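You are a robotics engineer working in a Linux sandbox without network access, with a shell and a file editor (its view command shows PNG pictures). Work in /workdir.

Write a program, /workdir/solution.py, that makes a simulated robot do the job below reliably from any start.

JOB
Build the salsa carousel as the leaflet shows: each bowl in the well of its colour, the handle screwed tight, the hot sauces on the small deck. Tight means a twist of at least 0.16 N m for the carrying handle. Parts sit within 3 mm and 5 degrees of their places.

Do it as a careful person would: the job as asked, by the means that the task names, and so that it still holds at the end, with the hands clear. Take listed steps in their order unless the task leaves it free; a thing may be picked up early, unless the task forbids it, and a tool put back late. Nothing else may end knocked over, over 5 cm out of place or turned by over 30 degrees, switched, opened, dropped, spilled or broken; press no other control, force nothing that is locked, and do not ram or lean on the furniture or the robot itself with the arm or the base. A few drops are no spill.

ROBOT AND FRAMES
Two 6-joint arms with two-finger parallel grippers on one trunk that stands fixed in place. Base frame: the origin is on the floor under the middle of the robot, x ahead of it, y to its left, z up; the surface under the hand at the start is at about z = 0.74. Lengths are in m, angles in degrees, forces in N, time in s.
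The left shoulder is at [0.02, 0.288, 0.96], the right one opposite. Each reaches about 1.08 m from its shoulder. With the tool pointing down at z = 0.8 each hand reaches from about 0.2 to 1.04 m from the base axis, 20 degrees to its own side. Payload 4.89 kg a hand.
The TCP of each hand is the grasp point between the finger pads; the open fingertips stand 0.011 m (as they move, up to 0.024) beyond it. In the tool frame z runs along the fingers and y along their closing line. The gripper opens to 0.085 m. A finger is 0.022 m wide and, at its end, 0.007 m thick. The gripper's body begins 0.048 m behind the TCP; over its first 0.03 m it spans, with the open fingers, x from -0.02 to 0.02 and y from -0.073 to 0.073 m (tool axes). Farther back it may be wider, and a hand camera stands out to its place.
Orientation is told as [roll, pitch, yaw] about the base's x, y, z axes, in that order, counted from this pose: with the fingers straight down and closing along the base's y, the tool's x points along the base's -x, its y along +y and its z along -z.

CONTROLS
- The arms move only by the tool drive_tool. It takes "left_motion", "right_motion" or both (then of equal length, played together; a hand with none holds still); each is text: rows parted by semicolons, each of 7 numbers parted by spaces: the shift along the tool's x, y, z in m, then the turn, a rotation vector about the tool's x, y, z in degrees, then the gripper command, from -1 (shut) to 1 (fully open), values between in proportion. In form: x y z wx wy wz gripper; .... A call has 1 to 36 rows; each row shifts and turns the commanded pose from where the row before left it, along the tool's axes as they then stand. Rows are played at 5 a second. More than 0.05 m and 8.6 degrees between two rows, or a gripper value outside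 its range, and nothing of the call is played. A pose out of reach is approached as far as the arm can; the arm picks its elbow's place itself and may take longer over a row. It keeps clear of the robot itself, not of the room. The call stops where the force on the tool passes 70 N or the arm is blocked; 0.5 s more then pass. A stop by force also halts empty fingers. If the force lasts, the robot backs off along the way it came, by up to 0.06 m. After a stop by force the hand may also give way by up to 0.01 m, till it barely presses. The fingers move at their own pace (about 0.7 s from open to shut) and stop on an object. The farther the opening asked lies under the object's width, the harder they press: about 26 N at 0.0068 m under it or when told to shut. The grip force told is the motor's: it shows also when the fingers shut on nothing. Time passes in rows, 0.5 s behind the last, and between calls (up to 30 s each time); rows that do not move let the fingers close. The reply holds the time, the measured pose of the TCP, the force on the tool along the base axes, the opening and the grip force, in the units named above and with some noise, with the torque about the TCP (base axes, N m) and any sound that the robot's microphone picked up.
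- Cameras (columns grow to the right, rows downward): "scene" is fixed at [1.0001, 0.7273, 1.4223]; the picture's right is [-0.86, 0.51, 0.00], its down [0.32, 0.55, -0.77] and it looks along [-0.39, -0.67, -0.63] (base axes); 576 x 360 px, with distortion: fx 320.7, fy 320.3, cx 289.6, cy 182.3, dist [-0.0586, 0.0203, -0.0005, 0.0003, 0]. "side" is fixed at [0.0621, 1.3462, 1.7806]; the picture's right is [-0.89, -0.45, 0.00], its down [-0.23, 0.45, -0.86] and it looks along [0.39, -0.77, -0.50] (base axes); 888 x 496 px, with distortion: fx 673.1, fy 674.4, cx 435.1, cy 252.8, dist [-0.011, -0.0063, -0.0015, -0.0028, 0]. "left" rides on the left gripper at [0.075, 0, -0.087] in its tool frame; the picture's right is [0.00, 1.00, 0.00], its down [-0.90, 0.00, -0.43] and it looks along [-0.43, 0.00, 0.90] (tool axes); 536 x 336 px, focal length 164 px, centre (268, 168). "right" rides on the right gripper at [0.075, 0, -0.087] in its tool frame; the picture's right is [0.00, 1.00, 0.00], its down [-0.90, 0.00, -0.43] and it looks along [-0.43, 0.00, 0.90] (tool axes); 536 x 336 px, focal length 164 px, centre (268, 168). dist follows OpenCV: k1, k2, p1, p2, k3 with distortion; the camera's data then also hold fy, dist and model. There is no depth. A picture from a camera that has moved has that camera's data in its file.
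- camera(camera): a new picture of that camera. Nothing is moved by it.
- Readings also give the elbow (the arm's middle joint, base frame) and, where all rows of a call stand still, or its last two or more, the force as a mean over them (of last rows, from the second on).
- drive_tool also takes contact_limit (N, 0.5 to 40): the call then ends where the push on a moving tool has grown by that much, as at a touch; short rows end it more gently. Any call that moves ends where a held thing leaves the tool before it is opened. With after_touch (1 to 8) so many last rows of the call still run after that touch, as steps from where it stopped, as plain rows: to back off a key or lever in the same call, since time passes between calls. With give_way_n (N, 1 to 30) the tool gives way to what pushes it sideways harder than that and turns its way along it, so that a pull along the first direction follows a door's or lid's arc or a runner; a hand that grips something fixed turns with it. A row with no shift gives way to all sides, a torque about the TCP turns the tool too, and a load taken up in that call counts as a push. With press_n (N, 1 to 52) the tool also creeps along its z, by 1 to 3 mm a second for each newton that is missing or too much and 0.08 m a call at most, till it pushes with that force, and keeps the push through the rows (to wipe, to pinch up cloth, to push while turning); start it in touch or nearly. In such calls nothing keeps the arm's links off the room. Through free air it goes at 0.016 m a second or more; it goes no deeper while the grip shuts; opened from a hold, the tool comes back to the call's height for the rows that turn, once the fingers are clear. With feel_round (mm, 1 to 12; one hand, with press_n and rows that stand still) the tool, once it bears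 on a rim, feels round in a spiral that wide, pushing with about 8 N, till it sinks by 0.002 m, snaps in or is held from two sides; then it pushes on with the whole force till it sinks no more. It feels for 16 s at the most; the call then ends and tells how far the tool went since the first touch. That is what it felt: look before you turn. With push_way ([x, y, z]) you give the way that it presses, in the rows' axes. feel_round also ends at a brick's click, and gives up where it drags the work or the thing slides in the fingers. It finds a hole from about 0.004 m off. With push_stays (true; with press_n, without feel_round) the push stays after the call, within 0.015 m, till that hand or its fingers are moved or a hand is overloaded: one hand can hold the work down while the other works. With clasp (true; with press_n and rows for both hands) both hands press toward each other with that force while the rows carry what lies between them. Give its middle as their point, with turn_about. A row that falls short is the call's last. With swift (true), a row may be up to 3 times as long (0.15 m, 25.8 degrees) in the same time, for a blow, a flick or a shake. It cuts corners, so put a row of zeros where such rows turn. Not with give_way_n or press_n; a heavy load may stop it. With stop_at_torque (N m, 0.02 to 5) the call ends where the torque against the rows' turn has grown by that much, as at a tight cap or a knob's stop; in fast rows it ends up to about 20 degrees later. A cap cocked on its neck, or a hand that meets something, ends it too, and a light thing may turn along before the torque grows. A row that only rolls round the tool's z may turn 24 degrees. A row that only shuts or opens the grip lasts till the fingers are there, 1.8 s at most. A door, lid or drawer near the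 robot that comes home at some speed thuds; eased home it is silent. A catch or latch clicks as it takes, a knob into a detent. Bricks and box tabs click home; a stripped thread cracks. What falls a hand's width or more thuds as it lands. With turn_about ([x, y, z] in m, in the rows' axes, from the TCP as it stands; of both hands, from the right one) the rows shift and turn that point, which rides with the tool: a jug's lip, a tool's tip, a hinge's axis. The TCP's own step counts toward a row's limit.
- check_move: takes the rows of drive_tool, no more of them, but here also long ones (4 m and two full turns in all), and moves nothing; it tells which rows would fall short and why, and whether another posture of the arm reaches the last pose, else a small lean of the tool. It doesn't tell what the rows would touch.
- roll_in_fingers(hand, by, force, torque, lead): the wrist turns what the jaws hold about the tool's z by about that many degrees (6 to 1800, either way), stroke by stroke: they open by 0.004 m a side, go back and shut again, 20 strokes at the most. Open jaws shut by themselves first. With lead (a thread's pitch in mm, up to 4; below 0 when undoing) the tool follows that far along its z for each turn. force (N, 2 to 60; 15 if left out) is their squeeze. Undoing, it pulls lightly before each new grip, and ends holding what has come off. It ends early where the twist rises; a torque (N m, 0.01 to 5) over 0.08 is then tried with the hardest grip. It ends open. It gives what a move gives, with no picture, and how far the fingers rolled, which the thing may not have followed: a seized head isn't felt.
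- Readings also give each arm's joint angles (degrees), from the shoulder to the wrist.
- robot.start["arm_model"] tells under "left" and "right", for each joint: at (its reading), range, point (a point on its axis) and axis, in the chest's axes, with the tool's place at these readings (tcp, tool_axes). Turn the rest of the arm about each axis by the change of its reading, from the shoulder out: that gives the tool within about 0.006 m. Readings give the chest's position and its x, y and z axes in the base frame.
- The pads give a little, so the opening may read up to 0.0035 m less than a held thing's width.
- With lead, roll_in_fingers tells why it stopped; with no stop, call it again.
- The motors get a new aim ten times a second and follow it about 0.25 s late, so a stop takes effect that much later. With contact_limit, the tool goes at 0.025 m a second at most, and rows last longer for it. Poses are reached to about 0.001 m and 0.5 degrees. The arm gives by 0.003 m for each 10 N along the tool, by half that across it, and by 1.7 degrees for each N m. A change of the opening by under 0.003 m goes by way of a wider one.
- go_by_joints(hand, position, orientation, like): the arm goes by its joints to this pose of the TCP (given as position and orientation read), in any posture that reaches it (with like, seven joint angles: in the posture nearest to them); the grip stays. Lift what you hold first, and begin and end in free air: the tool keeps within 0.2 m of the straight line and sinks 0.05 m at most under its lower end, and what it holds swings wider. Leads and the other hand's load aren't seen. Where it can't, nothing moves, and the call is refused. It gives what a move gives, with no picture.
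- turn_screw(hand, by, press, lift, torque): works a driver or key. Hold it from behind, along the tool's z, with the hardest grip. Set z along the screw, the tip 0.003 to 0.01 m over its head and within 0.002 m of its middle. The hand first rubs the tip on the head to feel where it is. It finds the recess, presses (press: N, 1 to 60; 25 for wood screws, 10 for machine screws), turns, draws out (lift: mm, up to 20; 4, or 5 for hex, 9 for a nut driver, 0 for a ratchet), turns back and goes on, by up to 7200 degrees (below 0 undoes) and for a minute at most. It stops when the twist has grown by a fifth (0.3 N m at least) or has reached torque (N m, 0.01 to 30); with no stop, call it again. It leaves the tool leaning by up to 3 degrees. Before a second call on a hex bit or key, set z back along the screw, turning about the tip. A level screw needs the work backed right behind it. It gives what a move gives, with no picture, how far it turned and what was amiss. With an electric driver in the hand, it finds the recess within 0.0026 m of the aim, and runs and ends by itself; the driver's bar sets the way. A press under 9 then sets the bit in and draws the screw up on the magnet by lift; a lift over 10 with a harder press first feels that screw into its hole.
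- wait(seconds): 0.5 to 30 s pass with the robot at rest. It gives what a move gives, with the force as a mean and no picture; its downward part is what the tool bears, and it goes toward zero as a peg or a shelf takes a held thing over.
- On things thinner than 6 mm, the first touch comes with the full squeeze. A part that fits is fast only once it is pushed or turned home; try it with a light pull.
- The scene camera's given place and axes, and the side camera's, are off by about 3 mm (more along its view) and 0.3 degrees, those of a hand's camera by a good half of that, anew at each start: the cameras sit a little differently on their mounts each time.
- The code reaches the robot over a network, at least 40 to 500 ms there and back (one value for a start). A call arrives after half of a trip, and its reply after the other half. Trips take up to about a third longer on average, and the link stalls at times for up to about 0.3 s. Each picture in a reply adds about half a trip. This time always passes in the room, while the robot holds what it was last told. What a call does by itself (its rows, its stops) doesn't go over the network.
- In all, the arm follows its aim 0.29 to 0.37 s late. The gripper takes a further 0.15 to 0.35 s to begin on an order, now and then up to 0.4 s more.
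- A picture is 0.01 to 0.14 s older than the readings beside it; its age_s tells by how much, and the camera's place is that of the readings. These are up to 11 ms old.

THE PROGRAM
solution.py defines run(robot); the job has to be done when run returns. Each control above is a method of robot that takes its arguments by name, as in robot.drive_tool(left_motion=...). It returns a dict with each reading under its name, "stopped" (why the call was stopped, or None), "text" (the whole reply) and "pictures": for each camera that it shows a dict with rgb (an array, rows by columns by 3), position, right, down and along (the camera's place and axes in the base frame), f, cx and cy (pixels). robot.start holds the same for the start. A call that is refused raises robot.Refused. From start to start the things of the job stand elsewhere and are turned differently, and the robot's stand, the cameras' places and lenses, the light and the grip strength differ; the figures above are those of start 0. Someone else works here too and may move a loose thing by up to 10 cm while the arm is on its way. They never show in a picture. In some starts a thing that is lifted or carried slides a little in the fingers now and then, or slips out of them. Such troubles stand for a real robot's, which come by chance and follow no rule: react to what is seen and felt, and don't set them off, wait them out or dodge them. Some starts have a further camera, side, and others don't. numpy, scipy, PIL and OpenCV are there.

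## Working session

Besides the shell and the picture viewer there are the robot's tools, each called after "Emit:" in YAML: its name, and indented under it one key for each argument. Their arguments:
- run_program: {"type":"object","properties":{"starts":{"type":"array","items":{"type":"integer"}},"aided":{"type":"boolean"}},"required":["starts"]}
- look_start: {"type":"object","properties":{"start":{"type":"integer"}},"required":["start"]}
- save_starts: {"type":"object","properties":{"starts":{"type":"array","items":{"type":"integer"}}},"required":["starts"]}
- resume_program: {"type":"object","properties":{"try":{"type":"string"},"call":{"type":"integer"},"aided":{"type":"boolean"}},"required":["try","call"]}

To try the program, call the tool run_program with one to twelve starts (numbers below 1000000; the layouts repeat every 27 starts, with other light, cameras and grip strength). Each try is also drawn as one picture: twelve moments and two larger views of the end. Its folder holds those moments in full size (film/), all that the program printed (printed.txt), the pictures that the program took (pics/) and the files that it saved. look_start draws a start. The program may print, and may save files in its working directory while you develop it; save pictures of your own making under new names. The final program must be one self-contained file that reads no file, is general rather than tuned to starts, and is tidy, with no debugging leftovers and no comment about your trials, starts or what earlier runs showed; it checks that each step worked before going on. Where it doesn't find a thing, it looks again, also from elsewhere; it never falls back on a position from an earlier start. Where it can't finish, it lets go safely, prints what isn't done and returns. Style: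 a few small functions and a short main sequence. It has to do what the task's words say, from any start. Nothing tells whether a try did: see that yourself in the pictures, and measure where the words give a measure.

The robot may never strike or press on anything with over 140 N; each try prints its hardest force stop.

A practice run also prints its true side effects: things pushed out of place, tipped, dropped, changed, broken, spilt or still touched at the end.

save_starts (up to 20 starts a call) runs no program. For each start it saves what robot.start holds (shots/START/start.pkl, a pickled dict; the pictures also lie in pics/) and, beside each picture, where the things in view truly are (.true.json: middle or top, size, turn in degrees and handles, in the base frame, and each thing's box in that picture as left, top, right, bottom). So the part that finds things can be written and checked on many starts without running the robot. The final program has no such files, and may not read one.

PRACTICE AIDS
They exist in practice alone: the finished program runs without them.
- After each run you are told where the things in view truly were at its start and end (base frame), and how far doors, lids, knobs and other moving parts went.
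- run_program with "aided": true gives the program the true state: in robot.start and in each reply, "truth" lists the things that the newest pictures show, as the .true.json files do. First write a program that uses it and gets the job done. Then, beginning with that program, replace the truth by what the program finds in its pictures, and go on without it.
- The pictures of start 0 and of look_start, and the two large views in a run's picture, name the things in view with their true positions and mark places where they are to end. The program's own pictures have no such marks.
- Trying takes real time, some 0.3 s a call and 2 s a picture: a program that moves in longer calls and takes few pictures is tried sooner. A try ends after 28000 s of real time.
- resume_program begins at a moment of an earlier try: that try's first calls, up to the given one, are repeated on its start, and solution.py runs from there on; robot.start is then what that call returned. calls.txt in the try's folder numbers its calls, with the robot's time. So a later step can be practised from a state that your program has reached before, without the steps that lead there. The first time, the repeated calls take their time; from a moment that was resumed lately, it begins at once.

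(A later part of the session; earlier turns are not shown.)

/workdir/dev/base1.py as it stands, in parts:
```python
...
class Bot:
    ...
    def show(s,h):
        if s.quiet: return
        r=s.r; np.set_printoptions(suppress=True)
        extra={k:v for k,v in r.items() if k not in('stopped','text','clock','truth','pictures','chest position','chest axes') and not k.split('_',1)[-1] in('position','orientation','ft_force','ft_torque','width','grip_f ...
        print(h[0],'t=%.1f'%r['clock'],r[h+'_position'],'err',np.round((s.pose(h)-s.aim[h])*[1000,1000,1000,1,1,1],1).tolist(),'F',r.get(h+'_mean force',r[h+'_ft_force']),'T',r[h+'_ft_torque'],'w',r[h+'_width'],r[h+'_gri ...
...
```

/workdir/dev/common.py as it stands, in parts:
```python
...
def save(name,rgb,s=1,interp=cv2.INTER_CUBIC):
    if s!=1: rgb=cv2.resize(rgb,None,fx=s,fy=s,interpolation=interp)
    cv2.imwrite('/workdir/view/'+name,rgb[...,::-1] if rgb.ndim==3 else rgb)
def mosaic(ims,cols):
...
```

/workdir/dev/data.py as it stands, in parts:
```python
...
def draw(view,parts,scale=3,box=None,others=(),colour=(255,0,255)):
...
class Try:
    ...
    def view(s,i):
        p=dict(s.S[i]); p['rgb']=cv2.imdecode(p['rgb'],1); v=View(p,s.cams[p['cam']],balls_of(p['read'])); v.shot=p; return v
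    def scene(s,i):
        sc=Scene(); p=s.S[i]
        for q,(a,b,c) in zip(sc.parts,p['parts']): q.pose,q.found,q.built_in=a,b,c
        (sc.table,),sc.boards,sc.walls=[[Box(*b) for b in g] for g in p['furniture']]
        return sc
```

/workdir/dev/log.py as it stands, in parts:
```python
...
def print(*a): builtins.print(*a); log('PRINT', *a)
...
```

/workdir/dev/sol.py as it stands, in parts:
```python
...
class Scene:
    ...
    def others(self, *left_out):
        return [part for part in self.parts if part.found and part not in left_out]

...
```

```bash
cd /workdir && cat src/30_views.py src/40_search.py
```

```text
# ---------------------------------------------------------------- pictures

# Brightness, red over green and blue over green, as logarithms counted from the table's wood; then the spread.
TONES = {"wood": (-0.08, 0.1, -0.05, 0.2), "brown": (-0.16, 0.1, -0.15, 0.27), "white": (0.14, -0.23, 0.35, 0.25),
         "slate": (-0.13, -0.21, 0.35, 0.35), "black": (-0.5, -0.13, 0.2, 0.5), "board": (0.04, -0.47, 0.33, 0.25),
         "red": (-0.3, 0.9, 0.12, 0.8), "green": (-0.2, -0.8, -0.55, 0.85), "yellow": (-0.15, -0.04, -1.35, 1.1),
         "blue": (-0.25, -0.6, 0.97, 0.65)}


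class View:
    """A hand camera's picture, with the robot's balls as they stood when it was taken."""

    def __init__(self, picture, camera, balls):
        axes = Rotation.from_matrix(np.array([picture[way] for way in ("right", "down", "along")]).T)
        self.given_pose = frame(picture["position"], axes.as_matrix())
        self.rgb, self.camera, self.balls = np.asarray(picture["rgb"], np.uint8), camera, balls
        self.focal, self.centre = picture["f"], np.array([picture["cx"], picture["cy"]]) - 0.5

    @property
    def pose(self):
        return self.given_pose @ self.camera.mount

    @property
    def eye(self):
        return self.pose[:3, 3]

    @cached_property
    def slopes(self):
        smooth = cv2.GaussianBlur(np.float32(self.rgb), (0, 0), 0.6)
        return [cv2.Scharr(smooth, -1, *order, scale=1 / 32) for order in ((1, 0), (0, 1))]

    def project(self, points):
        local = inward(self.pose, points)
        return local[..., :2] / np.maximum(local[..., 2:], 0.005) * self.focal + self.centre

    def rays(self, pixels):
        return unit(np.insert((pixels - self.centre) / self.focal, 2, 1, axis=-1))

    def shows(self, points):
        inside = (abs(self.project(points) - self.centre) < self.centre - 3).all(-1)
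        inside[inside] = ~behind_balls(points[inside], self.eye, self.balls)
        return inside

    @cached_property
    def worth(self):
        """For each pixel: 0 where it shows the robot, else the more the steeper it looks down."""
        rows, columns = self.rgb.shape[:2]
        pixels = np.stack(np.meshgrid(np.arange(1.5, columns, 4), np.arange(1.5, rows, 4)), -1)
        rays = self.rays(pixels) @ self.pose[:3, :3].T
        worth = np.clip(-rays[..., 2], 0, 1) ** 6 * ~behind_balls(self.eye + rays, self.eye, self.balls)
        return cv2.resize(cv2.erode(np.float32(worth), None, borderValue=0), (columns, rows))

    def tones(self, rgb):
        mix = np.float32([[0.11, 0.11, 0.11], [1, -1, 0], [0, -1, 1]])
        return np.log(rgb / np.float32(self.camera.table_colour) / np.float32(1.1) + np.float32(0.09)) @ mix.T


@dataclass(eq=False)
class Camera:
    """How a hand camera sits off its given place, and the colour in which it shows the table."""
    mount: np.ndarray = field(default_factory=frame)
    table_colour: tuple = (150, 120, 80)


def behind_balls(points, eye, balls):
    rays, centres = np.float32(unit(points - eye)), np.float32(balls[:, :3] - eye)
    along = rays @ centres.T
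    grazing = np.sqrt(np.maximum(length(centres) ** 2 - (balls[:, 3] + MM) ** 2, 1e-6))
    return ((along > np.float32(grazing)) & (along < length(points - eye)[..., None])).any(-1)


def sample(image, pixels):
    return cv2.remap(image, np.float32(pixels), None, cv2.INTER_CUBIC, borderMode=cv2.BORDER_REPLICATE)


def likeness(tones, colour):
    typical = np.float32(TONES[colour])
    return np.maximum(1 - (length(tones - typical[:3]) / typical[3]) ** 2, 0)


def nudge(step):
    return frame(step[:3], Rotation.from_rotvec(step[3:]).as_matrix())


def matched_rays(views):
    """Rows of (view number, ray, other view's number, its ray) for features that two views share."""
    sift, found, rows = cv2.SIFT_create(contrastThreshold=0.015, enable_precise_upscale=True), [], []
    for number, view in enumerate(views):
        spots, looks = sift.detectAndCompute(cv2.cvtColor(view.rgb, cv2.COLOR_RGB2GRAY), np.uint8(view.worth > 0))
        if len(spots) > 1:
            found.append((np.insert(view.rays(cv2.KeyPoint_convert(spots)), 0, number, axis=1), looks))
    for (rays, looks), (other_rays, other_looks) in itertools.combinations(found, 2):
        rows += [np.r_[rays[best.queryIdx], other_rays[best.trainIdx]]
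                 for best, second in cv2.BFMatcher().knnMatch(looks, other_looks, k=2)
                 if best.distance < 0.75 * second.distance]
    return np.reshape(rows, (-1, 2, 4))


def table_colour(views, table):
    spots = outward(table.pose, np.mgrid[0.02:0.5:0.02, 0.1:1.2:0.02, :1].reshape(3, -1).T)
    seen = [(view, spots[view.shows(spots) & (length(spots - view.eye) < 0.45)]) for view in views]
    rgb = np.concatenate([sample(view.rgb, view.project(near)[None])[0] for view, near in seen if len(near)])
    return np.median(rgb[(rgb[:, 0] > 1.12 * rgb[:, 1]) & (rgb[:, 1] > 1.12 * rgb[:, 2])], 0)


def calibrate(cameras, views, table):
    """Takes the table's colour in each camera, and sets the mounts so that the rays to one feature meet."""
    def misses(steps, pairs):
        for camera, step in zip(cameras, steps.reshape(-1, 6) * 0.003):
            camera.mount = nudge(step)
        poses = np.array([view.pose for view in views])[pairs[..., 0].astype(int)]
        one, other = np.einsum("nkij,nkj->kni", poses[..., :3, :3], pairs[..., 1:])
        baseline = poses[:, 1, :3, 3] - poses[:, 0, :3, 3]
        spread = np.hypot(length(np.cross(baseline, one)), length(np.cross(baseline, other)))
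        return (np.cross(one, other) * baseline).sum(1) / (spread + 1e-4) / 0.002

    for camera in cameras:
        camera.table_colour = table_colour([view for view in views if view.camera is camera], table)
    start, pairs = np.zeros(6 * len(cameras)), matched_rays(views)
    pairs = pairs[abs(misses(start, pairs)) < 10]
    best = least_squares(lambda steps: np.r_[misses(steps, pairs), steps / 2], start, loss="cauchy")
    misses(best.x, pairs)


# ---------------------------------------------------------------- fitting a part to pictures

FREE, RESTING = (10, 10, 10, 20, 20, 20), (10, 10, 0.05, 0.05, 0.05, 20)


def edge_search(part, view, others, blur):
    """Looks across each of the part's visible edges for edges in the picture, within a few blurs (mm).

    Gives their offsets in blurs, their strengths (0 to 1) and how each offset changes with the part's pose.
    """
    points, tangents = edges(part, view.eye)
    points, tangents = outward(part.pose, points), tangents @ part.pose[:3, :3].T
    seen = view.shows(points)
    seen[seen] = ~hidden(points[seen], view.eye, [part, *others])
    points, tangents, steps = points[seen], tangents[seen], np.linspace(-4, 4, 21 + int(8 * blur))
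    if not seen.any():
        return np.zeros((0, len(steps) - 2)), np.zeros((0, len(steps) - 2)), np.zeros((0, 6))
    pixels, scale = view.project(points), max(0.7, blur * MM * view.focal / length(view.eye - part.middle))
    normals = unit(view.project(points + tangents * 1e-4) - pixels) @ [[0, 1], [-1, 0]]
    by_x, by_y = (sample(slope, pixels[:, None] + scale * steps[:, None] * normals[:, None]) for slope in view.slopes)
    cosine, sine = normals.T[..., None, None]
    across, along = length(by_x * cosine + by_y * sine), length(by_y * cosine - by_x * sine)
    before, here, after = across[:, :-2], across[:, 1:-1], across[:, 2:]
    contrast = np.maximum(here - 1.5 * along[:, 1:-1], 0) * ((here > before) & (here >= after))
    strengths = contrast ** 2 / (contrast ** 2 + (0.02 * length(view.camera.table_colour)) ** 2)
    between = np.clip((after - before) / np.maximum(2 * here - before - after, 1e-6), -1, 1) / 2
    by_shift = np.stack([((view.project(points + way) - pixels) * normals).sum(1) for way in np.eye(3) * 1e-5], 1) / 1e-5
    motion = np.c_[by_shift, np.cross(points - part.middle, by_shift)] / scale
    return steps[1:-1] + between * (steps[1] - steps[0]), strengths, motion


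def fit(part, views, others, blurs, play):
    """The part, moved until its edges lie on those in the pictures, within a play of so many mm and degrees."""
    stiffness, moved = np.diag(1 / np.r_[np.multiply(play[:3], MM), np.radians(play[3:])] ** 2), np.zeros(6)
    for blur in blurs:
        found = [edge_search(part, view, others, blur) for view in views]
        offsets, strengths, motion = (np.concatenate(column) for column in zip(*found))
        step = np.zeros(6)
        for _ in range(10):
            pulls = strengths * np.exp(-(offsets - (motion @ step)[:, None]) ** 2 / 2)
            pulls /= 4 * (pulls.sum(1, keepdims=True) + 0.3)
            step = np.linalg.solve(motion.T * pulls.sum(1) @ motion + stiffness,
                                   motion.T @ (pulls * offsets).sum(1) - stiffness @ moved)
        moved += step
        part = replace(part, pose=frame(part.middle) @ nudge(step) @ frame(-part.middle) @ part.pose)
    return part


def support(part, views, others):
    """The share of the part's visible edges that the pictures confirm."""
    found = [edge_search(part, view, others, 1.2) for view in views]
    offsets, strengths, _ = (np.concatenate(column) for column in zip(*found))
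    return (strengths * np.exp(-offsets ** 2 / 3)).max(1).sum() / (len(offsets) + 3)


def best_fit(guesses, views, others, play=FREE):
    """The best confirmed fit from these guesses, coarse or fine, and its support."""
    fits = [fit(guess, views, others, blurs, play) for guess in guesses for blurs in ((7, 4, 2, 1, 0.5), (2, 1, 0.5))]
    return max(((part, support(part, views, others)) for part in fits), key=lambda scored: scored[1])


def colour_support(part, views, others):
    scores = []
    for colour, points in patches(part):
        seen = [(view, points[view.shows(points) & ~hidden(points, view.eye, others)]) for view in views]
        tones = [view.tones(sample(view.rgb, view.project(spots)[None])[0]) for view, spots in seen if len(spots)]
        scores += [likeness(np.concatenate(tones), colour).mean()] if tones else []
    return np.mean(scores) if scores else 0.0


def good_views(part, views, others):
    """The views, eight at most, that show much of the part from close by."""
    points = shell(part)[::7]
    shares = [(view.shows(points) & ~hidden(points, view.eye, others)).mean() for view in views]
    worth = [(share > 0.35) * share / length(view.eye - part.middle) ** 2 for view, share in zip(views, shares)]
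    return [views[number] for number in np.argsort(worth)[::-1][:8] if worth[number] > 2.5]


# ---------------------------------------------------------------- finding things

TABLE_SIZE, LEAFLET_SIZE = (0.8, 1.2), (0.297, 0.42)


class Mosaic:
    """Pictures laid over one another on level planes; they agree on what lies in that plane."""
    CORNER, CELL, SHAPE, LAYER = np.array([0.25, -0.85]), 0.003, (400, 540), 0.005

    def __init__(self, views):
        self.views, self.layers = views, {}
        self.tones = [view.tones(cv2.GaussianBlur(np.float32(view.rgb), (0, 0), 0.7)) for view in views]

    def place(self, cell):
        return np.insert(self.CORNER + np.asarray(cell) * self.CELL, 2, 0, axis=-1)

    def layer(self, look, level):
        """The mean likeness to a colour, or for "edges" the mean edge direction as a doubled angle."""
        if (look, level) not in self.layers:
            total = np.zeros(self.SHAPE, np.complex64 if look == "edges" else np.float32)
            weight = np.full(self.SHAPE, 0.01, np.float32)
            for view, tones in zip(self.views, self.tones):
                window, (tones, worth) = self.flatten(view, TABLE + level * self.LAYER, tones, view.worth)
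                total[window] += worth * (edge_directions(tones) if look == "edges" else likeness(tones, look))
                weight[window] += worth
            self.layers[look, level] = total / weight
        return self.layers[look, level]

    def flatten(self, view, height, *images, size=340):
        first = np.clip(np.int32((view.eye[:2] - self.CORNER) / self.CELL) - size // 2, 0, np.subtract(self.SHAPE, size))
        lens = np.c_[np.eye(3, 2) * view.focal, np.append(view.centre, 1)]
        plane = np.c_[(0, self.CELL, 0), (self.CELL, 0, 0), self.place(first) + UP * height - view.eye]
        flat = [cv2.warpPerspective(image, lens @ view.pose[:3, :3].T @ plane, (size, size),
                                    flags=cv2.INTER_LINEAR | cv2.WARP_INVERSE_MAP) for image in images]
        return tuple(slice(start, start + size) for start in first), flat

    def mean_at(self, look, points, factors=None):
        """For each cell: the mean of a look over these points, shifted to that cell."""
        total, numbers = np.zeros(self.SHAPE, np.float32), range(0, len(points), len(points) // 70 + 1)
        for number in numbers:
            offset = np.int32(np.round(points[number, :2] / self.CELL))
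            source, target = (tuple(map(slice, np.maximum(way, 0), self.SHAPE + way)) for way in (offset, -offset))
            values = self.layer(look, round((points[number, 2] - TABLE) / self.LAYER))[source]
            total[target] += values if factors is None else (values * factors[number]).real
        return total / len(numbers)

    def match(self, points, tangents, areas=()):
        """For each cell: how well these edges and coloured areas fit when shifted there."""
        outline = self.mean_at("edges", points, -np.complex64(tangents[:, 0] - 1j * tangents[:, 1]) ** 2)
        colour = np.mean([self.mean_at(colour, spots) for colour, spots in areas] or [1], 0)
        return np.maximum(outline, 0) * np.float32(colour + 0.15)

    def peaks(self, poses, pattern):
        """Yields the poses, shifted to where pattern(pose) fits, the best first."""
        best, which = np.zeros(self.SHAPE, np.float32), np.zeros(self.SHAPE, int)
        for number, pose in enumerate(poses):
            score = self.match(*pattern(pose))
            which[score > best], best = number, np.maximum(best, score)
        cells = np.argwhere((best >= cv2.dilate(best, np.ones((9, 9)))) & (best > 0.1 * best.max()))
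        for cell in sorted(map(tuple, cells), key=lambda cell: -best[cell]):
            yield shifted(poses[which[cell]], self.place(cell))

    def boards(self):
        painted = cv2.morphologyEx(np.uint8(self.layer("board", 2) > 0.4), cv2.MORPH_OPEN, np.ones((3, 3)))
        for patch in cv2.findContours(painted, cv2.RETR_EXTERNAL, cv2.CHAIN_APPROX_SIMPLE)[0]:
            (column, row), (width, depth), angle = cv2.minAreaRect(patch)
            size = np.array([(depth + 2) * self.CELL, (width + 2) * self.CELL, BOARD])
            if cv2.contourArea(patch) * self.CELL ** 2 > 0.006:
                middle = frame(self.place((row, column)) + UP * (TABLE + BOARD / 2), turn("z", -angle))
                yield Box(middle @ frame(-size / 2), size)


def edge_directions(tones):
    by_x, by_y = (cv2.Sobel(tones, -1, *order, scale=1 / 8) for order in ((0, 1), (1, 0)))
    weights = np.float32([9, 1, 0.5])
    doubled = (by_x * by_x - by_y * by_y) @ weights + np.complex64(2j) * ((by_x * by_y) @ weights)
    return doubled / (abs(doubled) + np.float32(0.03 ** 2))


def rectangle(size):
    """Points and tangents round a rectangle that spans size from the origin."""
    corners = np.array([(0, 0, 0), (1, 0, 0), (1, 1, 0), (0, 1, 0), (0, 0, 0)]) * (*size, 0)
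    points = np.concatenate([np.linspace(a, b, 19)[1:-1] for a, b in zip(corners, corners[1:])])
    return points, np.repeat(unit(np.diff(corners, axis=0)), 17, axis=0)


def table_pattern(pose):
    points, tangents = rectangle(TABLE_SIZE)
    return outward(pose, points), tangents


def leaflet_pattern(pose):
    points, tangents = rectangle(LEAFLET_SIZE)
    low = points[:, 0] < 0.12
    margin = outward(pose, points + 0.012 * np.cross(UP, tangents))
    return outward(pose, points[low]), tangents[low] @ pose[:3, :3].T, [("white", margin[low])]


def part_pattern(part):
    eye = part.middle + (0.001, 0, 1)
    points, tangents = edges(part, eye)
    seen = ~hidden(outward(part.pose, points), eye, [part])
    return outward(part.pose, points[seen]), tangents[seen] @ part.pose[:3, :3].T, patches(part)


def resting_poses(kind, floors):
    for tip in kind.leans:
        step = 360 if tip % 180 == 0 and not kind.wells else 15 if kind.wells or tip > 80 else 45
        for spin in range(0, 360, step):
            part = Part(kind, frame(axes=turn("yz", (tip, spin))))
            origin = -part.middle * (1, 1, 0) - UP * shell(part)[:, 2].min()
            yield from (shifted(part.pose, origin + UP * floor) for floor in floors)


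def levelled(part):
    """The part's pose, set upright if it leans by less than can be measured."""
    if max(part.kind.radius, part.kind.height / 2) * np.radians(lean(part.pose)) > 1.8 * MM:
        return part.pose
    return frame(part.middle, swing(part.pose[:3, 2], UP).as_matrix()) @ frame(-part.middle) @ part.pose


class Scene:
    """What is known of the table and the things on it."""

    def __init__(self):
        self.foot, self.large_deck, self.small_deck = Part(FOOT, built_in=True), Part(LARGE_DECK), Part(SMALL_DECK)
        self.ring, self.spacer, self.handle = Part(RING), Part(SPACER), Part(HANDLE)
        self.bowls = {colour: Part(kind) for colour, kind in BOWLS.items()}
        self.bottles = [Part(BOTTLE) for _ in SMALL_DECK.wells]
        self.parts = [self.foot, self.large_deck, self.small_deck, *self.bowls.values(), *self.bottles,
                      self.handle, self.spacer, self.ring]
        self.table, self.boards, self.walls = None, [], []

    def map_furniture(self, mosaic):
        table = next(mosaic.peaks([frame(UP * TABLE)], table_pattern))
        leaning = [frame(UP * TABLE, turn("yz", (-63, spin))) for spin in range(-12, 13, 2)]
        leaflet = next(mosaic.peaks(leaning, leaflet_pattern))
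        self.table, self.boards = Box(table, (*TABLE_SIZE, -TABLE)), list(mosaic.boards())
        self.walls = [Box(shifted(table, (-1, 0, -1)), (3, -1, 3)), Box(leaflet, (*LEAFLET_SIZE, -0.3))]

    def others(self, *left_out):
        return [part for part in self.parts if part.found and part not in left_out]

    def floor_distance(self, points):
        return np.min([points[..., 2] - TABLE, *(board.distance(points) for board in self.boards)], 0)

    def distance(self, points, *left_out):
        """From the points to the nearest wall or part; exact up to 0.06 m."""
        gaps = np.min([wall.distance(points) - 0.008 for wall in self.walls], 0)
        for part in self.others(*left_out):
            near = length(points - part.middle) < np.hypot(part.kind.radius, part.kind.height / 2) + 0.1
            gaps[near] = np.minimum(gaps[near], part.distance(points[near]))
        return gaps

    def can_rest(self, part, slack):
        """Whether the part is over the table, touches something and sticks in nothing."""
        points = shell(part)
        gap = min(thing.distance(points).min() for thing in (self.table, *self.boards, *self.walls, *self.others()))
        twin = any(length(other.middle - part.middle) < 0.018 for other in self.others(self.foot))
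        over_table = self.table.distance(part.middle * (1, 1, 0) + UP * TABLE) < slack
        return over_table and not twin and -slack < gap < slack + BOARD

    def search(self, mosaic, floors=(TABLE, TABLE + BOARD)):
        """Finds the missing parts that the pictures show."""
        for part in (part for part in self.parts if not part.found):
            kind, others, best = part.kind, self.others(), 0.45
            peaks = mosaic.peaks(list(resting_poses(kind, floors)), lambda pose: part_pattern(Part(kind, pose)))
            seeds = (Part(kind, pose) for pose in itertools.islice(peaks, 150))
            for seed in itertools.islice((seed for seed in seeds if self.can_rest(seed, 0.012)), 10):
                views = good_views(seed, mosaic.views, others)
                if len(views) < 2 or best > 0.65:
                    continue
                reverse = Part(kind, frame(seed.middle, turn("z", 180)) @ frame(-seed.middle) @ seed.pose)
                fitted, score = best_fit([seed, reverse] if lean(seed.pose) > 10 else [seed], views, others)
                score *= min(colour_support(fitted, views, others) / 0.25, 1)
                if score > best and self.can_rest(fitted, 0.004):
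                    part.pose, part.found, best = levelled(fitted), True, score

    def measure(self, part, views):
        """Fits a resting part to new pictures; it goes missing if they should show it and don't."""
        others = self.others(part)
        views = good_views(part, views, others)
        if views:
            sights = unit(np.array([view.eye for view in views]) - part.middle)
            fitted, score = best_fit([part], views, others, FREE if (sights @ sights.T).min() < 0.9 else RESTING)
            part.found = score > 0.42
            part.pose = levelled(fitted) if part.found else part.pose
        return bool(views) and part.found

    def confirm(self, views, around, *left_out):
        """Checks that the loose parts near a point are still there."""
        for part in self.others(*left_out):
            if not part.built_in and length((part.middle - around)[:2]) < 0.2 + part.kind.radius:
                seen = good_views(part, views, self.others(part))
                if seen and support(part, seen, self.others(part)) < 0.35:
                    self.measure(part, seen)

    def measure_carousel(self, views):
        """Fits the carousel's topmost plate; the other parts follow if it has moved."""
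        top = next(part for part in (self.small_deck, self.large_deck, self.foot) if part.built_in)
        seen = self.measure(top, views)
        step = (top.base - outward(self.foot.pose, inward(self.foot.pose, top.base) * UP)) * (1, 1, 0)
        for part in self.parts:
            if part.built_in and part is not top and length(step) > 1.5 * MM:
                part.pose = shifted(part.pose, step)
        return seen

    def on_rod(self, height):
        spin = bearing(self.large_deck.pose[:3, 0]) if self.large_deck.built_in else 0
        axes = swing(UP, self.foot.pose[:3, 2]).as_matrix() @ turn("z", spin)
        return frame(outward(self.foot.pose, UP * height), axes)

    def free_spots(self, part):
        """Upright poses on flat, empty ground away from the carousel, the handiest first."""
        spots = outward(self.table.pose, np.mgrid[0.04:0.4:0.015, 0.2:1.1:0.015, :1].reshape(3, -1).T)
        rims = spots[:, None] + circle(part.kind.radius + 0.012, BOARD / 2)[0]
        on_board = (self.floor_distance(rims) < 0).mean(1)
        room = np.min([self.distance(rims + UP * height, part).min(1) for height in (0, 0.02, 0.04)], 0)
        costs = length(spots - part.base) - 6 * np.minimum(room, 0.05) + 0.15 * on_board + 0.5 * spots[:, 0]
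        usable = ((on_board % 1 == 0) & (room > 0.005) & (self.distance(spots + UP * 0.012, part) > part.kind.radius)
                  & (length(spots - self.foot.base) > LARGE_DECK.radius + part.kind.radius + 0.04)
                  & (self.table.distance(rims - UP * BOARD).max(1) < 0))
        return [frame(spots[n] + UP * BOARD * on_board[n]) for n in np.argsort(costs) if usable[n]]
```

```bash
cd /workdir && wc -l runs/013_*/log.txt && grep -n "PICK_UP large" runs/013_start11/log.txt | head -1 && awk '/PICK_UP large/{f=1} f' runs/013_start11/log.txt | head -70 | cut -c1-220
```

```text
   334 runs/013_start11/log.txt
   328 runs/013_start2/log.txt
   518 runs/013_start30/log.txt
   441 runs/013_start44/log.txt
  1621 total
121: 119   184 PICK_UP large deck
 119   184 PICK_UP large deck
 121   188   l drive 11x 361mm  [ 358.4  450.4 1079.1] [-0.4 -0.3 -0.3] F [-1.  -0.2  1. ] Tz 0.0 w 0.0851 0.1  
 123   192   r drive 13x 514mm  [ 359.1 -331.1 1080.1] [ 0.2 -0.2 -0.3] F [ 0.4 -0.1 -0.2] Tz 0.0 w 0.0853 0.0  
 125   195   l drive 13x 384mm  [706.8 359.  947.2] [ 0.2 29.9 72.6] F [ 0.8 -0.6 -0.7] Tz 0.02 w 0.0851 0.1  
 126   195   picture 36 left
 126   195     fit large deck      [705.2 352.8 749.2] lean 0.0 TRUE err [-0.8 -0.2 -0.8] tilt 0 moved [-0.2 -0.2 -0. ] sup 0.81 1 views
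 127   202   l drive 25x 121mm {'contact_limit': 4} [707.8 359.7 825.9] [ 0.  30.  72.6] F [ 0.  -0.8  0.5] Tz 0.01 w 0.0564 0.2  
 128   202   picture 37 left
 128   202     fit large deck      [704.9 353.  749.2] lean 0.0 TRUE err [-1.1 -0.  -0.8] tilt 0 moved [-0.2  0.1 -0. ] sup 0.83 1 views
 129   203   l drive 1x 2mm  [706.5 358.  826.2] [ 0.  29.9 73.1] F [0.4 1.1 0.3] Tz 0.0 w 0.0564 0.1  
 130   205   l drive 8x 35mm {'contact_limit': 4} [706.8 358.2 791.2] [ 0.  30.  72.6] F [ 0.2  0.2 -0.2] Tz -0.01 w 0.0564 0.1  
 131   207   l drive 1x 0mm  [706.9 358.1 791.2] [-0.3 29.9 72.3] F [-0.8 -0.1  1.1] Tz -0.04 w 0.0384 29.2  
 132   209   l drive 5x 20mm  [705.7 359.  811.5] [ 0.  29.9 72.6] F [-0.6  0.1 -3.4] Tz 0.03 w 0.0384 30.3  
 133   212   l drive 8x 156mm  [704.7 359.5 969. ] [ 0.  29.9 72.6] F [ 0.1 -0.6 -3.3] Tz -0.01 w 0.0384 29.8  
 133   212 SET_DOWN left
 135   215   l drive 12x 284mm  [648.6  81.4 965.8] [-0.8 29.8 59.6] F [-0.2 -0.6 -2.8] Tz -0.05 w 0.0371 29.6  
 135   215 INSPECT right
 137   218   r drive 11x 412mm  [ 554.7   27.8 1038.6] [  0.  -49.8  30.2] F [-0.3  0.1  0.7] Tz 0.03 w 0.0853 0.0  
 138   218   picture 38 right
 140   222   r drive 10x 259mm  [ 713.1  -47.2 1012.5] [ 46.1 -22.6  20.2] F [ 0.2 -0.3  0.7] Tz 0.0 w 0.0853 0.2  
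 141   222   picture 39 right
 142   222   picture 40 left
 142   222     fit large deck      [645.3  75.6 923.6] lean 0.2 TRUE err [ 0.3  0.7 -0.4] tilt 0 moved [-0.5 -1.1 -0.3] sup 0.75 3 views
 142   222     fit foot            [642.6  76.7 740.2] lean 0.3 TRUE err [-0.7 -0.4  0.7] tilt 0 moved [-0.  -0.3  0.7] sup 0.55 2 views
 142   222     fit yellow bowl     [ 569.4 -109.3  749.2] lean 0.0 TRUE err [ 0.4  0.7 -0.6] tilt 0 moved [0.6 1.  0. ] sup 0.27 1 views
 142   222     fit red bowl        [482.3 -11.2 739.6] lean 0.0 TRUE err [ 1.3  1.8 -0.2] tilt 0 moved [ 1.8  2.  -0. ] sup 0.19 1 views
 142   222     fit hot sauce       [462.8 102.4 739.4] lean 0.0 TRUE err [-0.2 -0.6 -0.6] tilt 0 moved [ 0.3 -0.8 -0. ] sup 0.15 1 views
 142   222 LOCATE foot large deck small deck blue bowl yellow bowl green bowl red bowl hot sauce hot sauce hot sauce carrying handle spacer tube bearing ring
 144   228   l drive 20x 482mm  [ 360.2  449.2 1080.4] [ 0.   0.3 -0.2] F [ 0.1 -0.1 -2.8] Tz 0.01 w 0.0367 29.8  
 144   228 INSPECT right
 146   230   r drive 8x 119mm  [ 664.2 -148.   969.9] [ 31.3 -16.8  55.4] F [-0.1 -0.3 -0.1] Tz -0.02 w 0.0853 0.0  
 147   230   picture 41 right
 149   233   r drive 8x 203mm  [488.  -44.7 970.3] [-31.4 -16.3  64.7] F [-0.7  1.3  0.4] Tz -0.01 w 0.0853 0.0  
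 150   233   picture 42 right
 152   238   r drive 18x 146mm  [633.8 -29.5 968.4] [-30.8 -16.6 -25.5] F [1.  0.6 0. ] Tz -0.02 w 0.0853 0.1  
 153   238   picture 43 right
 155   243   r drive 18x 147mm  [ 648.9 -175.4  969.4] [ -31.3  -16.9 -115.2] F [ 0.9 -0.3 -0.2] Tz 0.0 w 0.0853 0.1  
 156   243   picture 44 right
 156   243   search yellow bowl     [ 568.9 -110.1  748.9] lean 0.0 TRUE err [-0.1 -0.1 -0.9] tilt 0
 156   243   search red bowl        [481.  -13.2 739.4] lean 0.0 TRUE err [-0.  -0.2 -0.4] tilt 0
 156   243   search hot sauce       [462.9 102.5 740.6] lean 0.0 TRUE err [-0.1 -0.5  0.6] tilt 0
 158   251   l drive 20x 481mm  [646.8  81.5 967.6] [-0.7 29.8 37.9] F [ 0.1 -0.7 -3.8] Tz 0.01 w 0.0367 29.0  
 158   251 INSPECT right
 160   254   r drive 13x 160mm  [552.1 -49.8 996.8] [ 31.1  16.6 -85.4] F [ 0.   0.  -0.6] Tz -0.04 w 0.0853 0.1  
 161   254   picture 45 right
 163   257   r drive 7x 144mm  [691.8 -84.7 979.4] [-19.3  29.7 -95.5] F [-0.4 -0.1  0.7] Tz 0.03 w 0.0853 0.0  
 164   257   picture 46 right
 165   257   picture 47 left
 165   257     fit large deck      [641.5  77.6 925.3] lean 0.6 TRUE err [-0.6  0.7 -0.7] tilt 0 moved [-0.2 -0.1 -0.2] sup 0.83 3 views
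 165   257     fit foot            [642.2  77.  749.3] lean 4.4 TRUE err [-0.6 -6.4  9.6] tilt 0 moved [-0.   0.5  9.1] sup 0.40 2 views
 165   257 LOCATE foot large deck small deck blue bowl yellow bowl green bowl red bowl hot sauce hot sauce hot sauce carrying handle spacer tube bearing ring
 167   263   l drive 20x 480mm  [ 360.   448.3 1080.8] [0.2 0.2 0.3] F [ 0.4  0.4 -3. ] Tz 0.01 w 0.0367 29.5  
 167   263 INSPECT right
 169   264   r drive 1x 39mm  [ 706.6 -107.9  951.8] [-19.3  29.9 -95. ] F [ 0.7 -0.7 -0.4] Tz 0.02 w 0.0853 0.0  
 170   264   picture 48 right
 172   268   r drive 12x 188mm  [561.3  11.4 969.3] [ 31.2 -16.7 -64.5] F [ 0.  -0.5  0.5] Tz -0.06 w 0.0853 0.1  
 173   268   picture 49 right
 175   272   r drive 17x 76mm  [622.1 -34.3 964.1] [ 30.4 -41.8  18.3] F [ 0.   0.2 -0.7] Tz -0.04 w 0.0853 0.1  
 176   272   picture 50 right
 178   278   r drive 21x 156mm  [617.1 119.  989.6] [  0.1 -34.6 -60.1] F [-0.1  0.3  0.9] Tz -0.01 w 0.0853 0.0  
 179   278   picture 51 right
 179   278   search foot            [643.   76.8 739.9] lean 0.0 TRUE err [ 0.  -0.2  0.4] tilt 0
 179   278 PRINT Trying again: the large deck did not go into its place.
 179   278 RECOVER
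 180   280   l drive 1x 0mm  [ 360.   448.5 1080.8] [0.2 0.2 0.3] F [ 0.  -0.8 -3.6] Tz 0.0 w 0.0367 29.3  
 180   280 SET_ASIDE large deck
 180   280 SET_DOWN left
 182   284   l drive 15x 361mm  [690.  357.9 968.5] [-0.4 29.5 52.4] F [ 1.   0.3 -3.4] Tz -0.04 w 0.0367 30.0  
 182   284 INSPECT right
 184   288   r drive 12x 116mm  [ 611.1  234.4 1001.1] [ 45.6 -22.6 -39.7] F [-0.7 -0.6  0.5] Tz -0.01 w 0.0853 0.1  
```

```bash
cd /workdir && cat dev/data.py && cat dev/common.py | head -60
```

```text
from common import *
import sol
from sol import *
np.set_printoptions(suppress=True,precision=2,linewidth=170)
KINDS={'carousel foot':FOOT,'bearing ring':RING,'large deck':LARGE_DECK,'spacer tube':SPACER,'small deck':SMALL_DECK,'carrying handle':HANDLE,'hot sauce bottle':BOTTLE,**{c+' salsa bowl':k for c,k in BOWLS.items()}}
def tool_pose(r,side): return frame(r[side+'_position'],turn('xyz',r[side+'_orientation'])@FINGERS_DOWN)
def balls_of(r):
    out=[]
    for side in('left','right'):
        T=tool_pose(r,side); b=hand_balls(r[side+'_width'])
        out+= [np.c_[outward(T,b[:,:3]),b[:,3]],np.insert(posture(side,T)[0],3,.045,axis=1)]
    return np.concatenate(out)
def old_views(*runs,cal=True,sel=slice(None)):
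    S=sum([pickle.load(open(f'/workdir/runs/{r}/shots.pkl','rb')) for r in runs],[])
    S=[s for s in S if s['cam'] in('left','right')]
    S=S[sel]
    for s in S:
        if s['rgb'].ndim<3: s['rgb']=cv2.imdecode(s['rgb'],1)
    cams={c:Camera() for c in('left','right')}
    V=[View(s,cams[s['cam']],balls_of(s['read'])) for s in S]
    for v,s in zip(V,S): v.shot=s
    for c in cams.values(): c.table_colour=np.array([160,115,70.])
    if cal: calibrate(list(cams.values()),V,Box(next(Mosaic(V).peaks([frame(UP*TABLE)],table_pattern)),1))
    return V,cams
def true_part(t):
    k=KINDS[t['name']]
    R=turn('z',t['yaw'])
    return Part(k,frame(np.array(t['centre'])-R@UP*k.height/2,R))
def draw(view,parts,scale=3,box=None,others=(),colour=(255,0,255)):
    im=cv2.resize(view.rgb,None,fx=scale,fy=scale,interpolation=cv2.INTER_CUBIC)
    for p in parts:
        pts=outward(p.pose,edges(p,view.eye)[0]); s=view.shows(pts)&~hidden(pts,view.eye,[*parts,*others])
        for q in view.project(pts[s]): cv2.circle(im,tuple(np.int32(((q+.5)*scale-.5)*16).tolist()),16,colour,-1,cv2.LINE_AA,4)
    if box is not None:
        c,r=box; q=(view.project(c)+.5)*scale; h=r*view.focal/max(inward(view.pose,c)[2],.03)*scale
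        M=np.array([[150/h,0,150-q[0]*150/h],[0,150/h,150-q[1]*150/h]]); im=cv2.warpAffine(im,M,(300,300),flags=cv2.INTER_LINEAR)
    return im
def corner(n):
    T={t['name']:t for t in truth(n%27)}
    if 'bowl board' not in T: return np.nan,np.nan
    return T['bowl board']['centre'][0]-.21,T['bowl board']['centre'][1]-.33
def balance(cams,V):
    for c in cams.values():
        a=np.concatenate([np.float32(v.rgb[::4,::4][v.worth[::4,::4]>.3]) for v in V if v.camera is c]); a=a[(a[:,0]>1.15*a[:,1])&(a[:,1]>1.15*a[:,2])]
        c.table_colour=np.median(a[a.sum(1)>np.percentile(a.sum(1),30)],0)

class Try:
    def __init__(s,name):
        s.S=pickle.load(open(glob.glob(f'/workdir/runs/{name}/shots.pkl')[0],'rb')); s.cams={k:Camera(*v) for k,v in s.S[-1]['mounts'].items()}
    def view(s,i):
        p=dict(s.S[i]); p['rgb']=cv2.imdecode(p['rgb'],1); v=View(p,s.cams[p['cam']],balls_of(p['read'])); v.shot=p; return v
    def scene(s,i):
        sc=Scene(); p=s.S[i]
        for q,(a,b,c) in zip(sc.parts,p['parts']): q.pose,q.found,q.built_in=a,b,c
        (sc.table,),sc.boards,sc.walls=[[Box(*b) for b in g] for g in p['furniture']]
        return sc
import pickle, json, glob, numpy as np, cv2
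def load(n): return pickle.load(open(f'/workdir/shots/{n}/start.pkl','rb'))
def truth(n):
    out={}
    for f in glob.glob(f'/workdir/shots/{n}/pics/*.true.json'):
        for t in json.load(open(f))['things']:
            out[(t['name'],tuple(t['centre']))]=t
    return list(out.values())
def save(name,rgb,s=1,interp=cv2.INTER_CUBIC):
    if s!=1: rgb=cv2.resize(rgb,None,fx=s,fy=s,interpolation=interp)
    cv2.imwrite('/workdir/view/'+name,rgb[...,::-1] if rgb.ndim==3 else rgb)
def mosaic(ims,cols):
    h=max(i.shape[0] for i in ims); w=max(i.shape[1] for i in ims)
    rows=(len(ims)+cols-1)//cols
    M=np.zeros((rows*h,cols*w,3),np.uint8)
    for k,i in enumerate(ims):
        if i.ndim==2: i=np.dstack([i]*3)
        M[k//cols*h:k//cols*h+i.shape[0],k%cols*w:k%cols*w+i.shape[1]]=i
    return M
```

```bash
cd /workdir && grep -v "drive\|picture" runs/013_start11/log.txt | awk '/SET_ASIDE large/{f=1} f' | head -50 | cut -c1-200; echo; grep -v "drive\|picture" runs/013_start2/log.txt | awk '/SET_ASIDE/{f=1} f' | head -24 | cut -c1-200
```

```text
 180   280 SET_ASIDE large deck
 180   280 SET_DOWN left
 182   284 INSPECT right
 189   291     fit large deck      [685.9 353.1 926.4] lean 0.1 TRUE err [-0.1  0.1 -0.6] tilt 0 moved [0.3 0.6 0.6] sup 0.76 3 views
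 189   291     fit foot            [642.7  77.6 740.3] lean 0.0 TRUE err [-0.3  0.7  0.8] tilt 0 moved [-0.4  0.8  0.4] sup 0.71 2 views
 189   291     fit hot sauce       [494.  403.3 749.8] lean 0.0 TRUE err [-0.   0.3 -0.2] tilt 0 moved [-0.  -0.3 -0. ] sup 0.34 1 views
 189   291 LOCATE foot large deck small deck blue bowl yellow bowl green bowl red bowl hot sauce hot sauce hot sauce carrying handle spacer tube bearing ring
 191   296 INSPECT right
 211   315   search hot sauce       [494.2 403.5 749.4] lean 0.0 TRUE err [ 0.2  0.5 -0.6] tilt 0
 216   325 LOCATE foot large deck small deck blue bowl yellow bowl green bowl red bowl hot sauce hot sauce hot sauce carrying handle spacer tube bearing ring
 218   329 INSPECT left
 230   342   search large deck      LOST
 230   342   search large deck      LOST
 230   342 SWEEP
 295   434   search large deck      LOST
 295   434   search large deck      LOST
 295   434 SWEEP
 362   534   search large deck      LOST
 362   534   search large deck      LOST
 362   534 RECOVER
 366   550 PRINT Stopped, as the large deck is nowhere to be seen. Not done: the large deck on the rod; the blue bowl in the blue well; the yellow bowl in the yellow well; the green bowl in the green 
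 366   550 PRINT END calls 366 pics 105 real 737 cpu 86

 124   215 SET_ASIDE hot sauce
 124   215 PICK_UP hot sauce
 131   228     fit hot sauce       [ 636.7 -136.8  739.2] lean 0.0 TRUE err [-0.3  0.3 -0.8] tilt 0 moved [-0.6 -0.1 -0. ] sup 0.36 1 views
 131   228 PRINT Trying again: the hot sauce or a thing near it has been moved.
 131   228 RECOVER
 135   233 LOCATE foot large deck small deck blue bowl yellow bowl green bowl red bowl hot sauce hot sauce hot sauce carrying handle spacer tube bearing ring
 135   233 INSPECT right
 147   248   search hot sauce       [ 637.  -136.7  739.7] lean 0.0 TRUE err [-0.   0.3 -0.3] tilt 0
 147   248 SET_ASIDE hot sauce
 147   248 PICK_UP hot sauce
 152   258     fit hot sauce       [ 636.5 -136.8  739.7] lean 0.0 TRUE err [-0.5  0.2 -0.3] tilt 0 moved [-0.5 -0.1 -0. ] sup 0.35 1 views
 152   258 PRINT Trying again: the hot sauce or a thing near it has been moved.
 152   258 RECOVER
 156   264 LOCATE foot large deck small deck blue bowl yellow bowl green bowl red bowl hot sauce hot sauce hot sauce carrying handle spacer tube bearing ring
 156   264 INSPECT right
 168   278   search hot sauce       [ 637.1 -136.7  739.9] lean 0.0 TRUE err [ 0.1  0.3 -0.1] tilt 0
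 168   278 SET_ASIDE hot sauce
 168   278 PICK_UP hot sauce
 173   288     fit hot sauce       [ 636.7 -136.9  739.9] lean 0.0 TRUE err [-0.3  0.1 -0.1] tilt 0 moved [-0.4 -0.2 -0. ] sup 0.37 1 views
 173   288 PRINT Trying again: the hot sauce or a thing near it has been moved.
 173   288 RECOVER
 177   293 LOCATE foot large deck small deck blue bowl yellow bowl green bowl red bowl hot sauce hot sauce hot sauce carrying handle spacer tube bearing ring
 177   293 INSPECT right
 189   307   search hot sauce       [ 637.1 -136.6  739.9] lean 0.0 TRUE err [ 0.1  0.4 -0.1] tilt 0
```

```bash
cd /workdir/dev && export OMP_NUM_THREADS=1 OPENBLAS_NUM_THREADS=1 && cat > show.py <<'E'
import sys
from data import *
# show.py out.png run:idx,idx ... 
ims=[]
for a in sys.argv[2:]:
    r,ii=a.split(':'); T=Try(r)
    for i in map(int,ii.split(',')):
        v=T.view(i); sc=T.scene(i)
        im=draw(v,sc.others(),1.5); cv2.putText(im,f'{r}:{i}',(5,20),0,.6,(0,255,0),2); ims.append(im)
save(sys.argv[1],mosaic(ims,2))
E
python3 show.py a.png 013_start11:38,39,40,45,46,47; grep -n "picture" ../runs/013_start2/log.txt | sed -n 36,40p; sed -n '/211   315/,/216   325 LOC/p' ../runs/013_start11/log.txt | cut -c1-220
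```

```text
100: 107   175   picture 34 right
119: 123   215   picture 35 right
120: 124   215   picture 36 left
130: 131   228   picture 37 right
141: 138   236   picture 38 right
 211   315   picture 58 right
 211   315   search hot sauce       [494.2 403.5 749.4] lean 0.0 TRUE err [ 0.2  0.5 -0.6] tilt 0
 213   321   l drive 15x 360mm  [666.8 361.4 978.1] [-1.7 27.3 34.2] F [-1.2  0.   0.7] Tz -0.04 w 0.0 22.4 stopped in row 15 (left hand): the held thing left the tool; the commanded pose is now the measured one {'stoppe
 214   323   l drive 1x 0mm  [666.  363.7 976.8] [-1.7 27.6 34.1] F [-0.7  0.  -0.3] Tz 0.01 w 0.085 0.1  
 215   324   r drive 1x 0mm  [561.8 285.  945.5] [  0.   21.1 -61.2] F [ 0.  -0.3 -0.6] Tz 0.01 w 0.0853 0.2  
 216   325   r drive 1x 0mm  [561.8 285.  945.5] [  0.   21.1 -61.2] F [0.4 0.3 0. ] Tz 0.03 w 0.0853 0.0  
 216   325 LOCATE foot large deck small deck blue bowl yellow bowl green bowl red bowl hot sauce hot sauce hot sauce carrying handle spacer tube bearing ring
```

View /workdir/view/a.png

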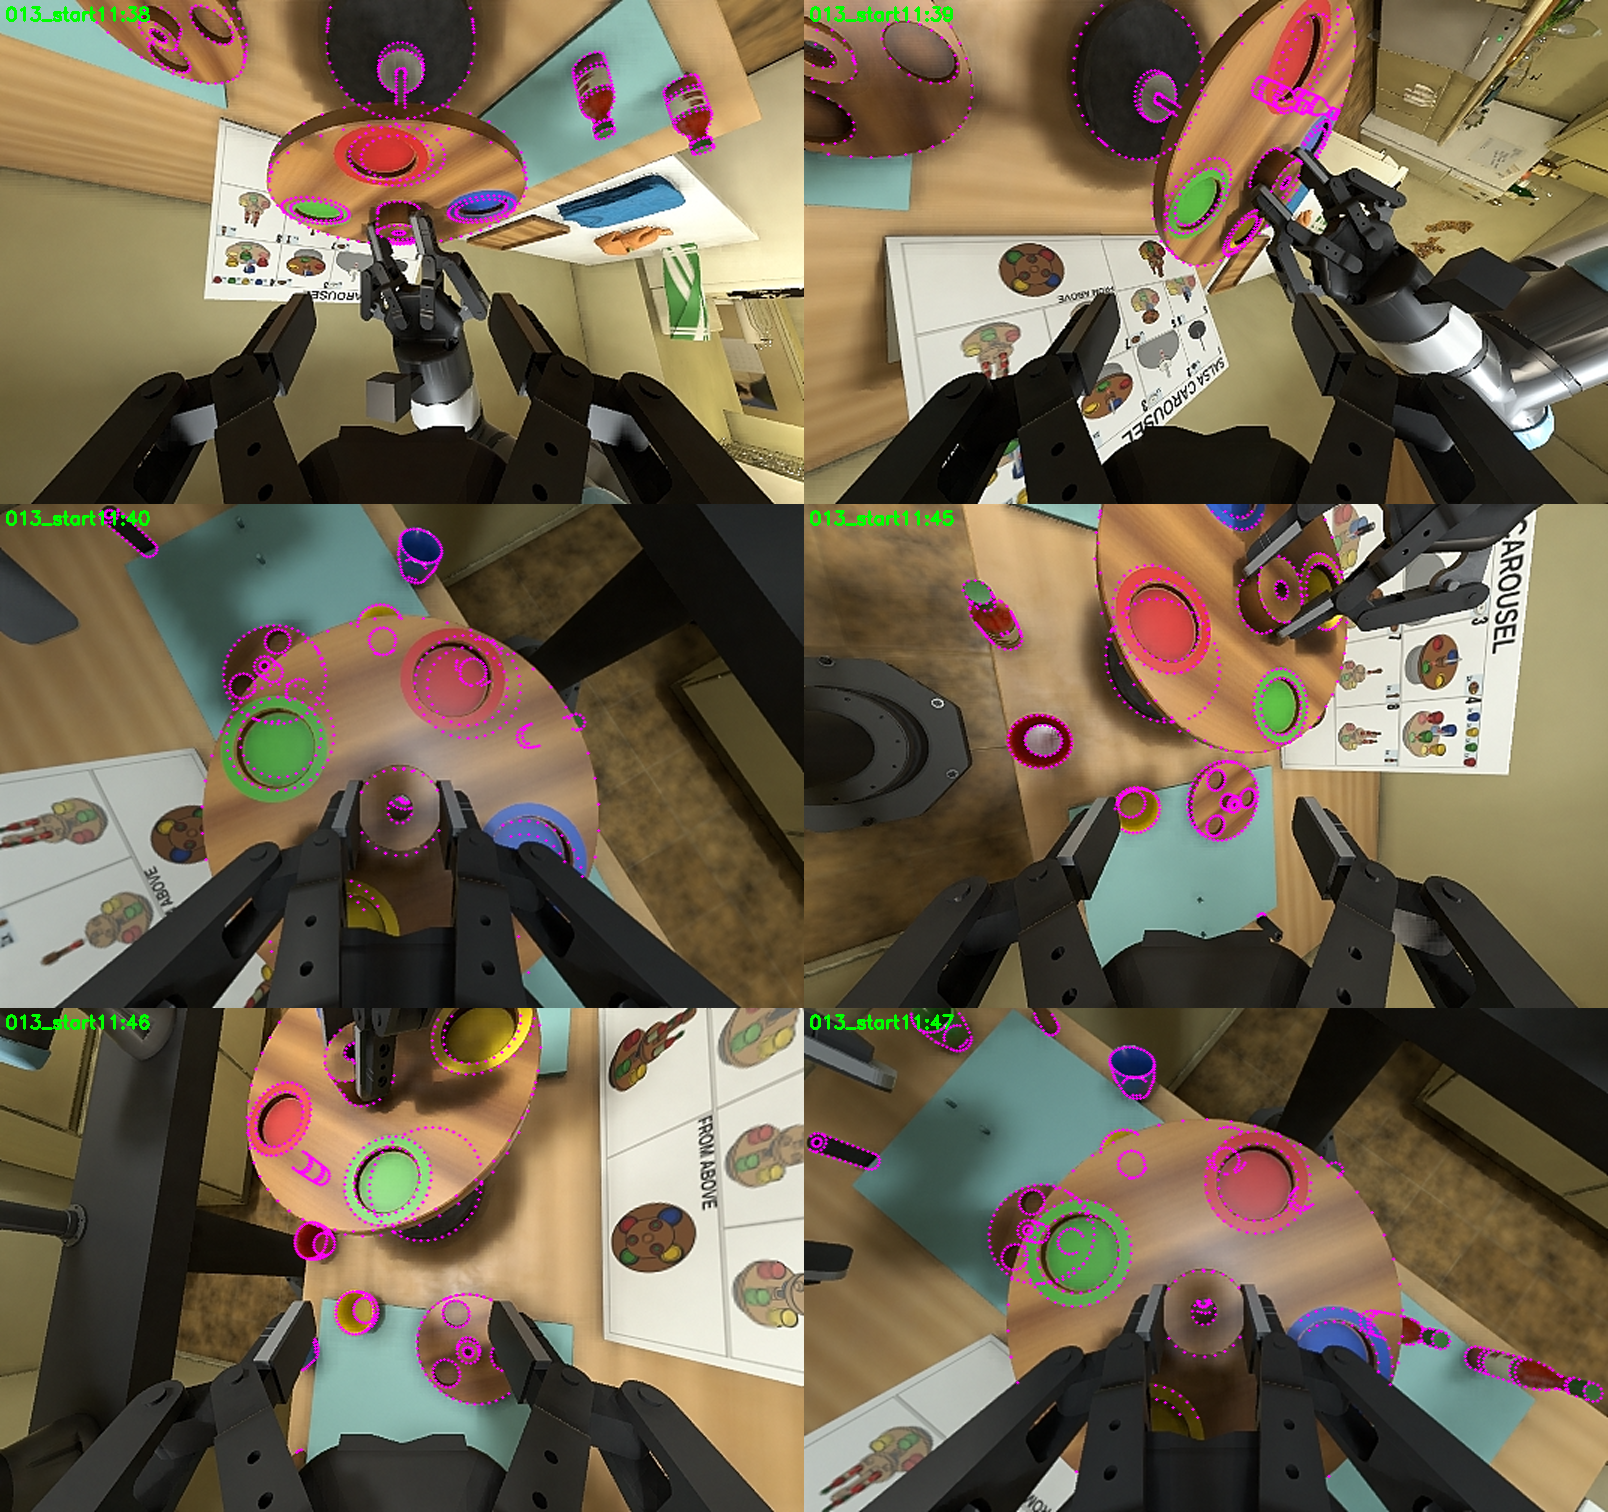

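```bash
cd /workdir/dev && export OMP_NUM_THREADS=1 OPENBLAS_NUM_THREADS=1 && python3 show.py a.png 013_start11:59,61 013_start2:37,38; python3 - <<'E'
from data import *
T=Try('013_start11')
print([t for t in T.S[61]['truth'] if 'large' in t['name']])
E
for r in 44 30; do echo == $r; grep -n "PRINT\|left the tool\|RECOVER\|SET_\|LOST" ../runs/013_start$r/log.txt | cut -c1-200 | head -24; done
```

```text
[{'name': 'large deck', 'centre': [0.706, 0.397, 0.768], 'size': [0.22, 0.22, 0.036], 'yaw': 12.0, 'tilt': 180, 'foot_top_z': [0.75, 0.786]}]
== 44
94:  98   146 SET_DOWN right
139: 137   213 SET_DOWN left
183: 183   283 PRINT Trying again: the large deck did not go into its place.
184: 183   283 RECOVER
186: 184   285 SET_ASIDE large deck
187: 184   285 SET_DOWN left
234: 226   349 SET_DOWN left
281: 269   447 SET_DOWN right
307: 292   474 PRINT Trying again: the large deck did not go into its place.
308: 292   474 RECOVER
312: 295   479 SET_ASIDE large deck
313: 295   479 SET_DOWN right
339: 323   517   search large deck      LOST
340: 323   517   search large deck      LOST
386: 390   606   search large deck      LOST
387: 390   606   search large deck      LOST
433: 457   701   search large deck      LOST
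434: 457   701   search large deck      LOST
435: 457   701 RECOVER
440: 461   719 PRINT Stopped, as the large deck is nowhere to be seen. Not done: the large deck on the rod; the blue bowl in the blue well; the yellow bowl in the yellow well; the green bowl in the gr
441: 461   719 PRINT END calls 461 pics 119 real 992 cpu 92
== 30
96: 101   154 SET_DOWN right
146: 145   220 SET_DOWN left
190: 191   287   search red bowl        LOST
191: 191   287   search red bowl        LOST
202: 203   306 PRINT Trying again: the large deck did not go into its place.
203: 203   306 RECOVER
205: 204   308 SET_ASIDE large deck
206: 204   308 SET_DOWN left
254: 247   376 SET_DOWN left
306: 295   459 SET_DOWN right
329: 318   494   search small deck      LOST
330: 318   494   search small deck      LOST
341: 330   512 PRINT Trying again: the large deck did not go into its place.
342: 330   512 RECOVER
346: 333   516 SET_ASIDE large deck
347: 333   516 SET_DOWN right
412: 398   544   search large deck      LOST
413: 398   544   search large deck      LOST
461: 468   639   search large deck      LOST
462: 468   639   search large deck      LOST
510: 538   741   search large deck      LOST
511: 538   741   search large deck      LOST
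512: 538   741 RECOVER
517: 542   758 PRINT Stopped, as the large deck is nowhere to be seen. Not done: the large deck on the rod; the blue bowl in the blue well; the yellow bowl in the yellow well; the green bowl in the gr
```

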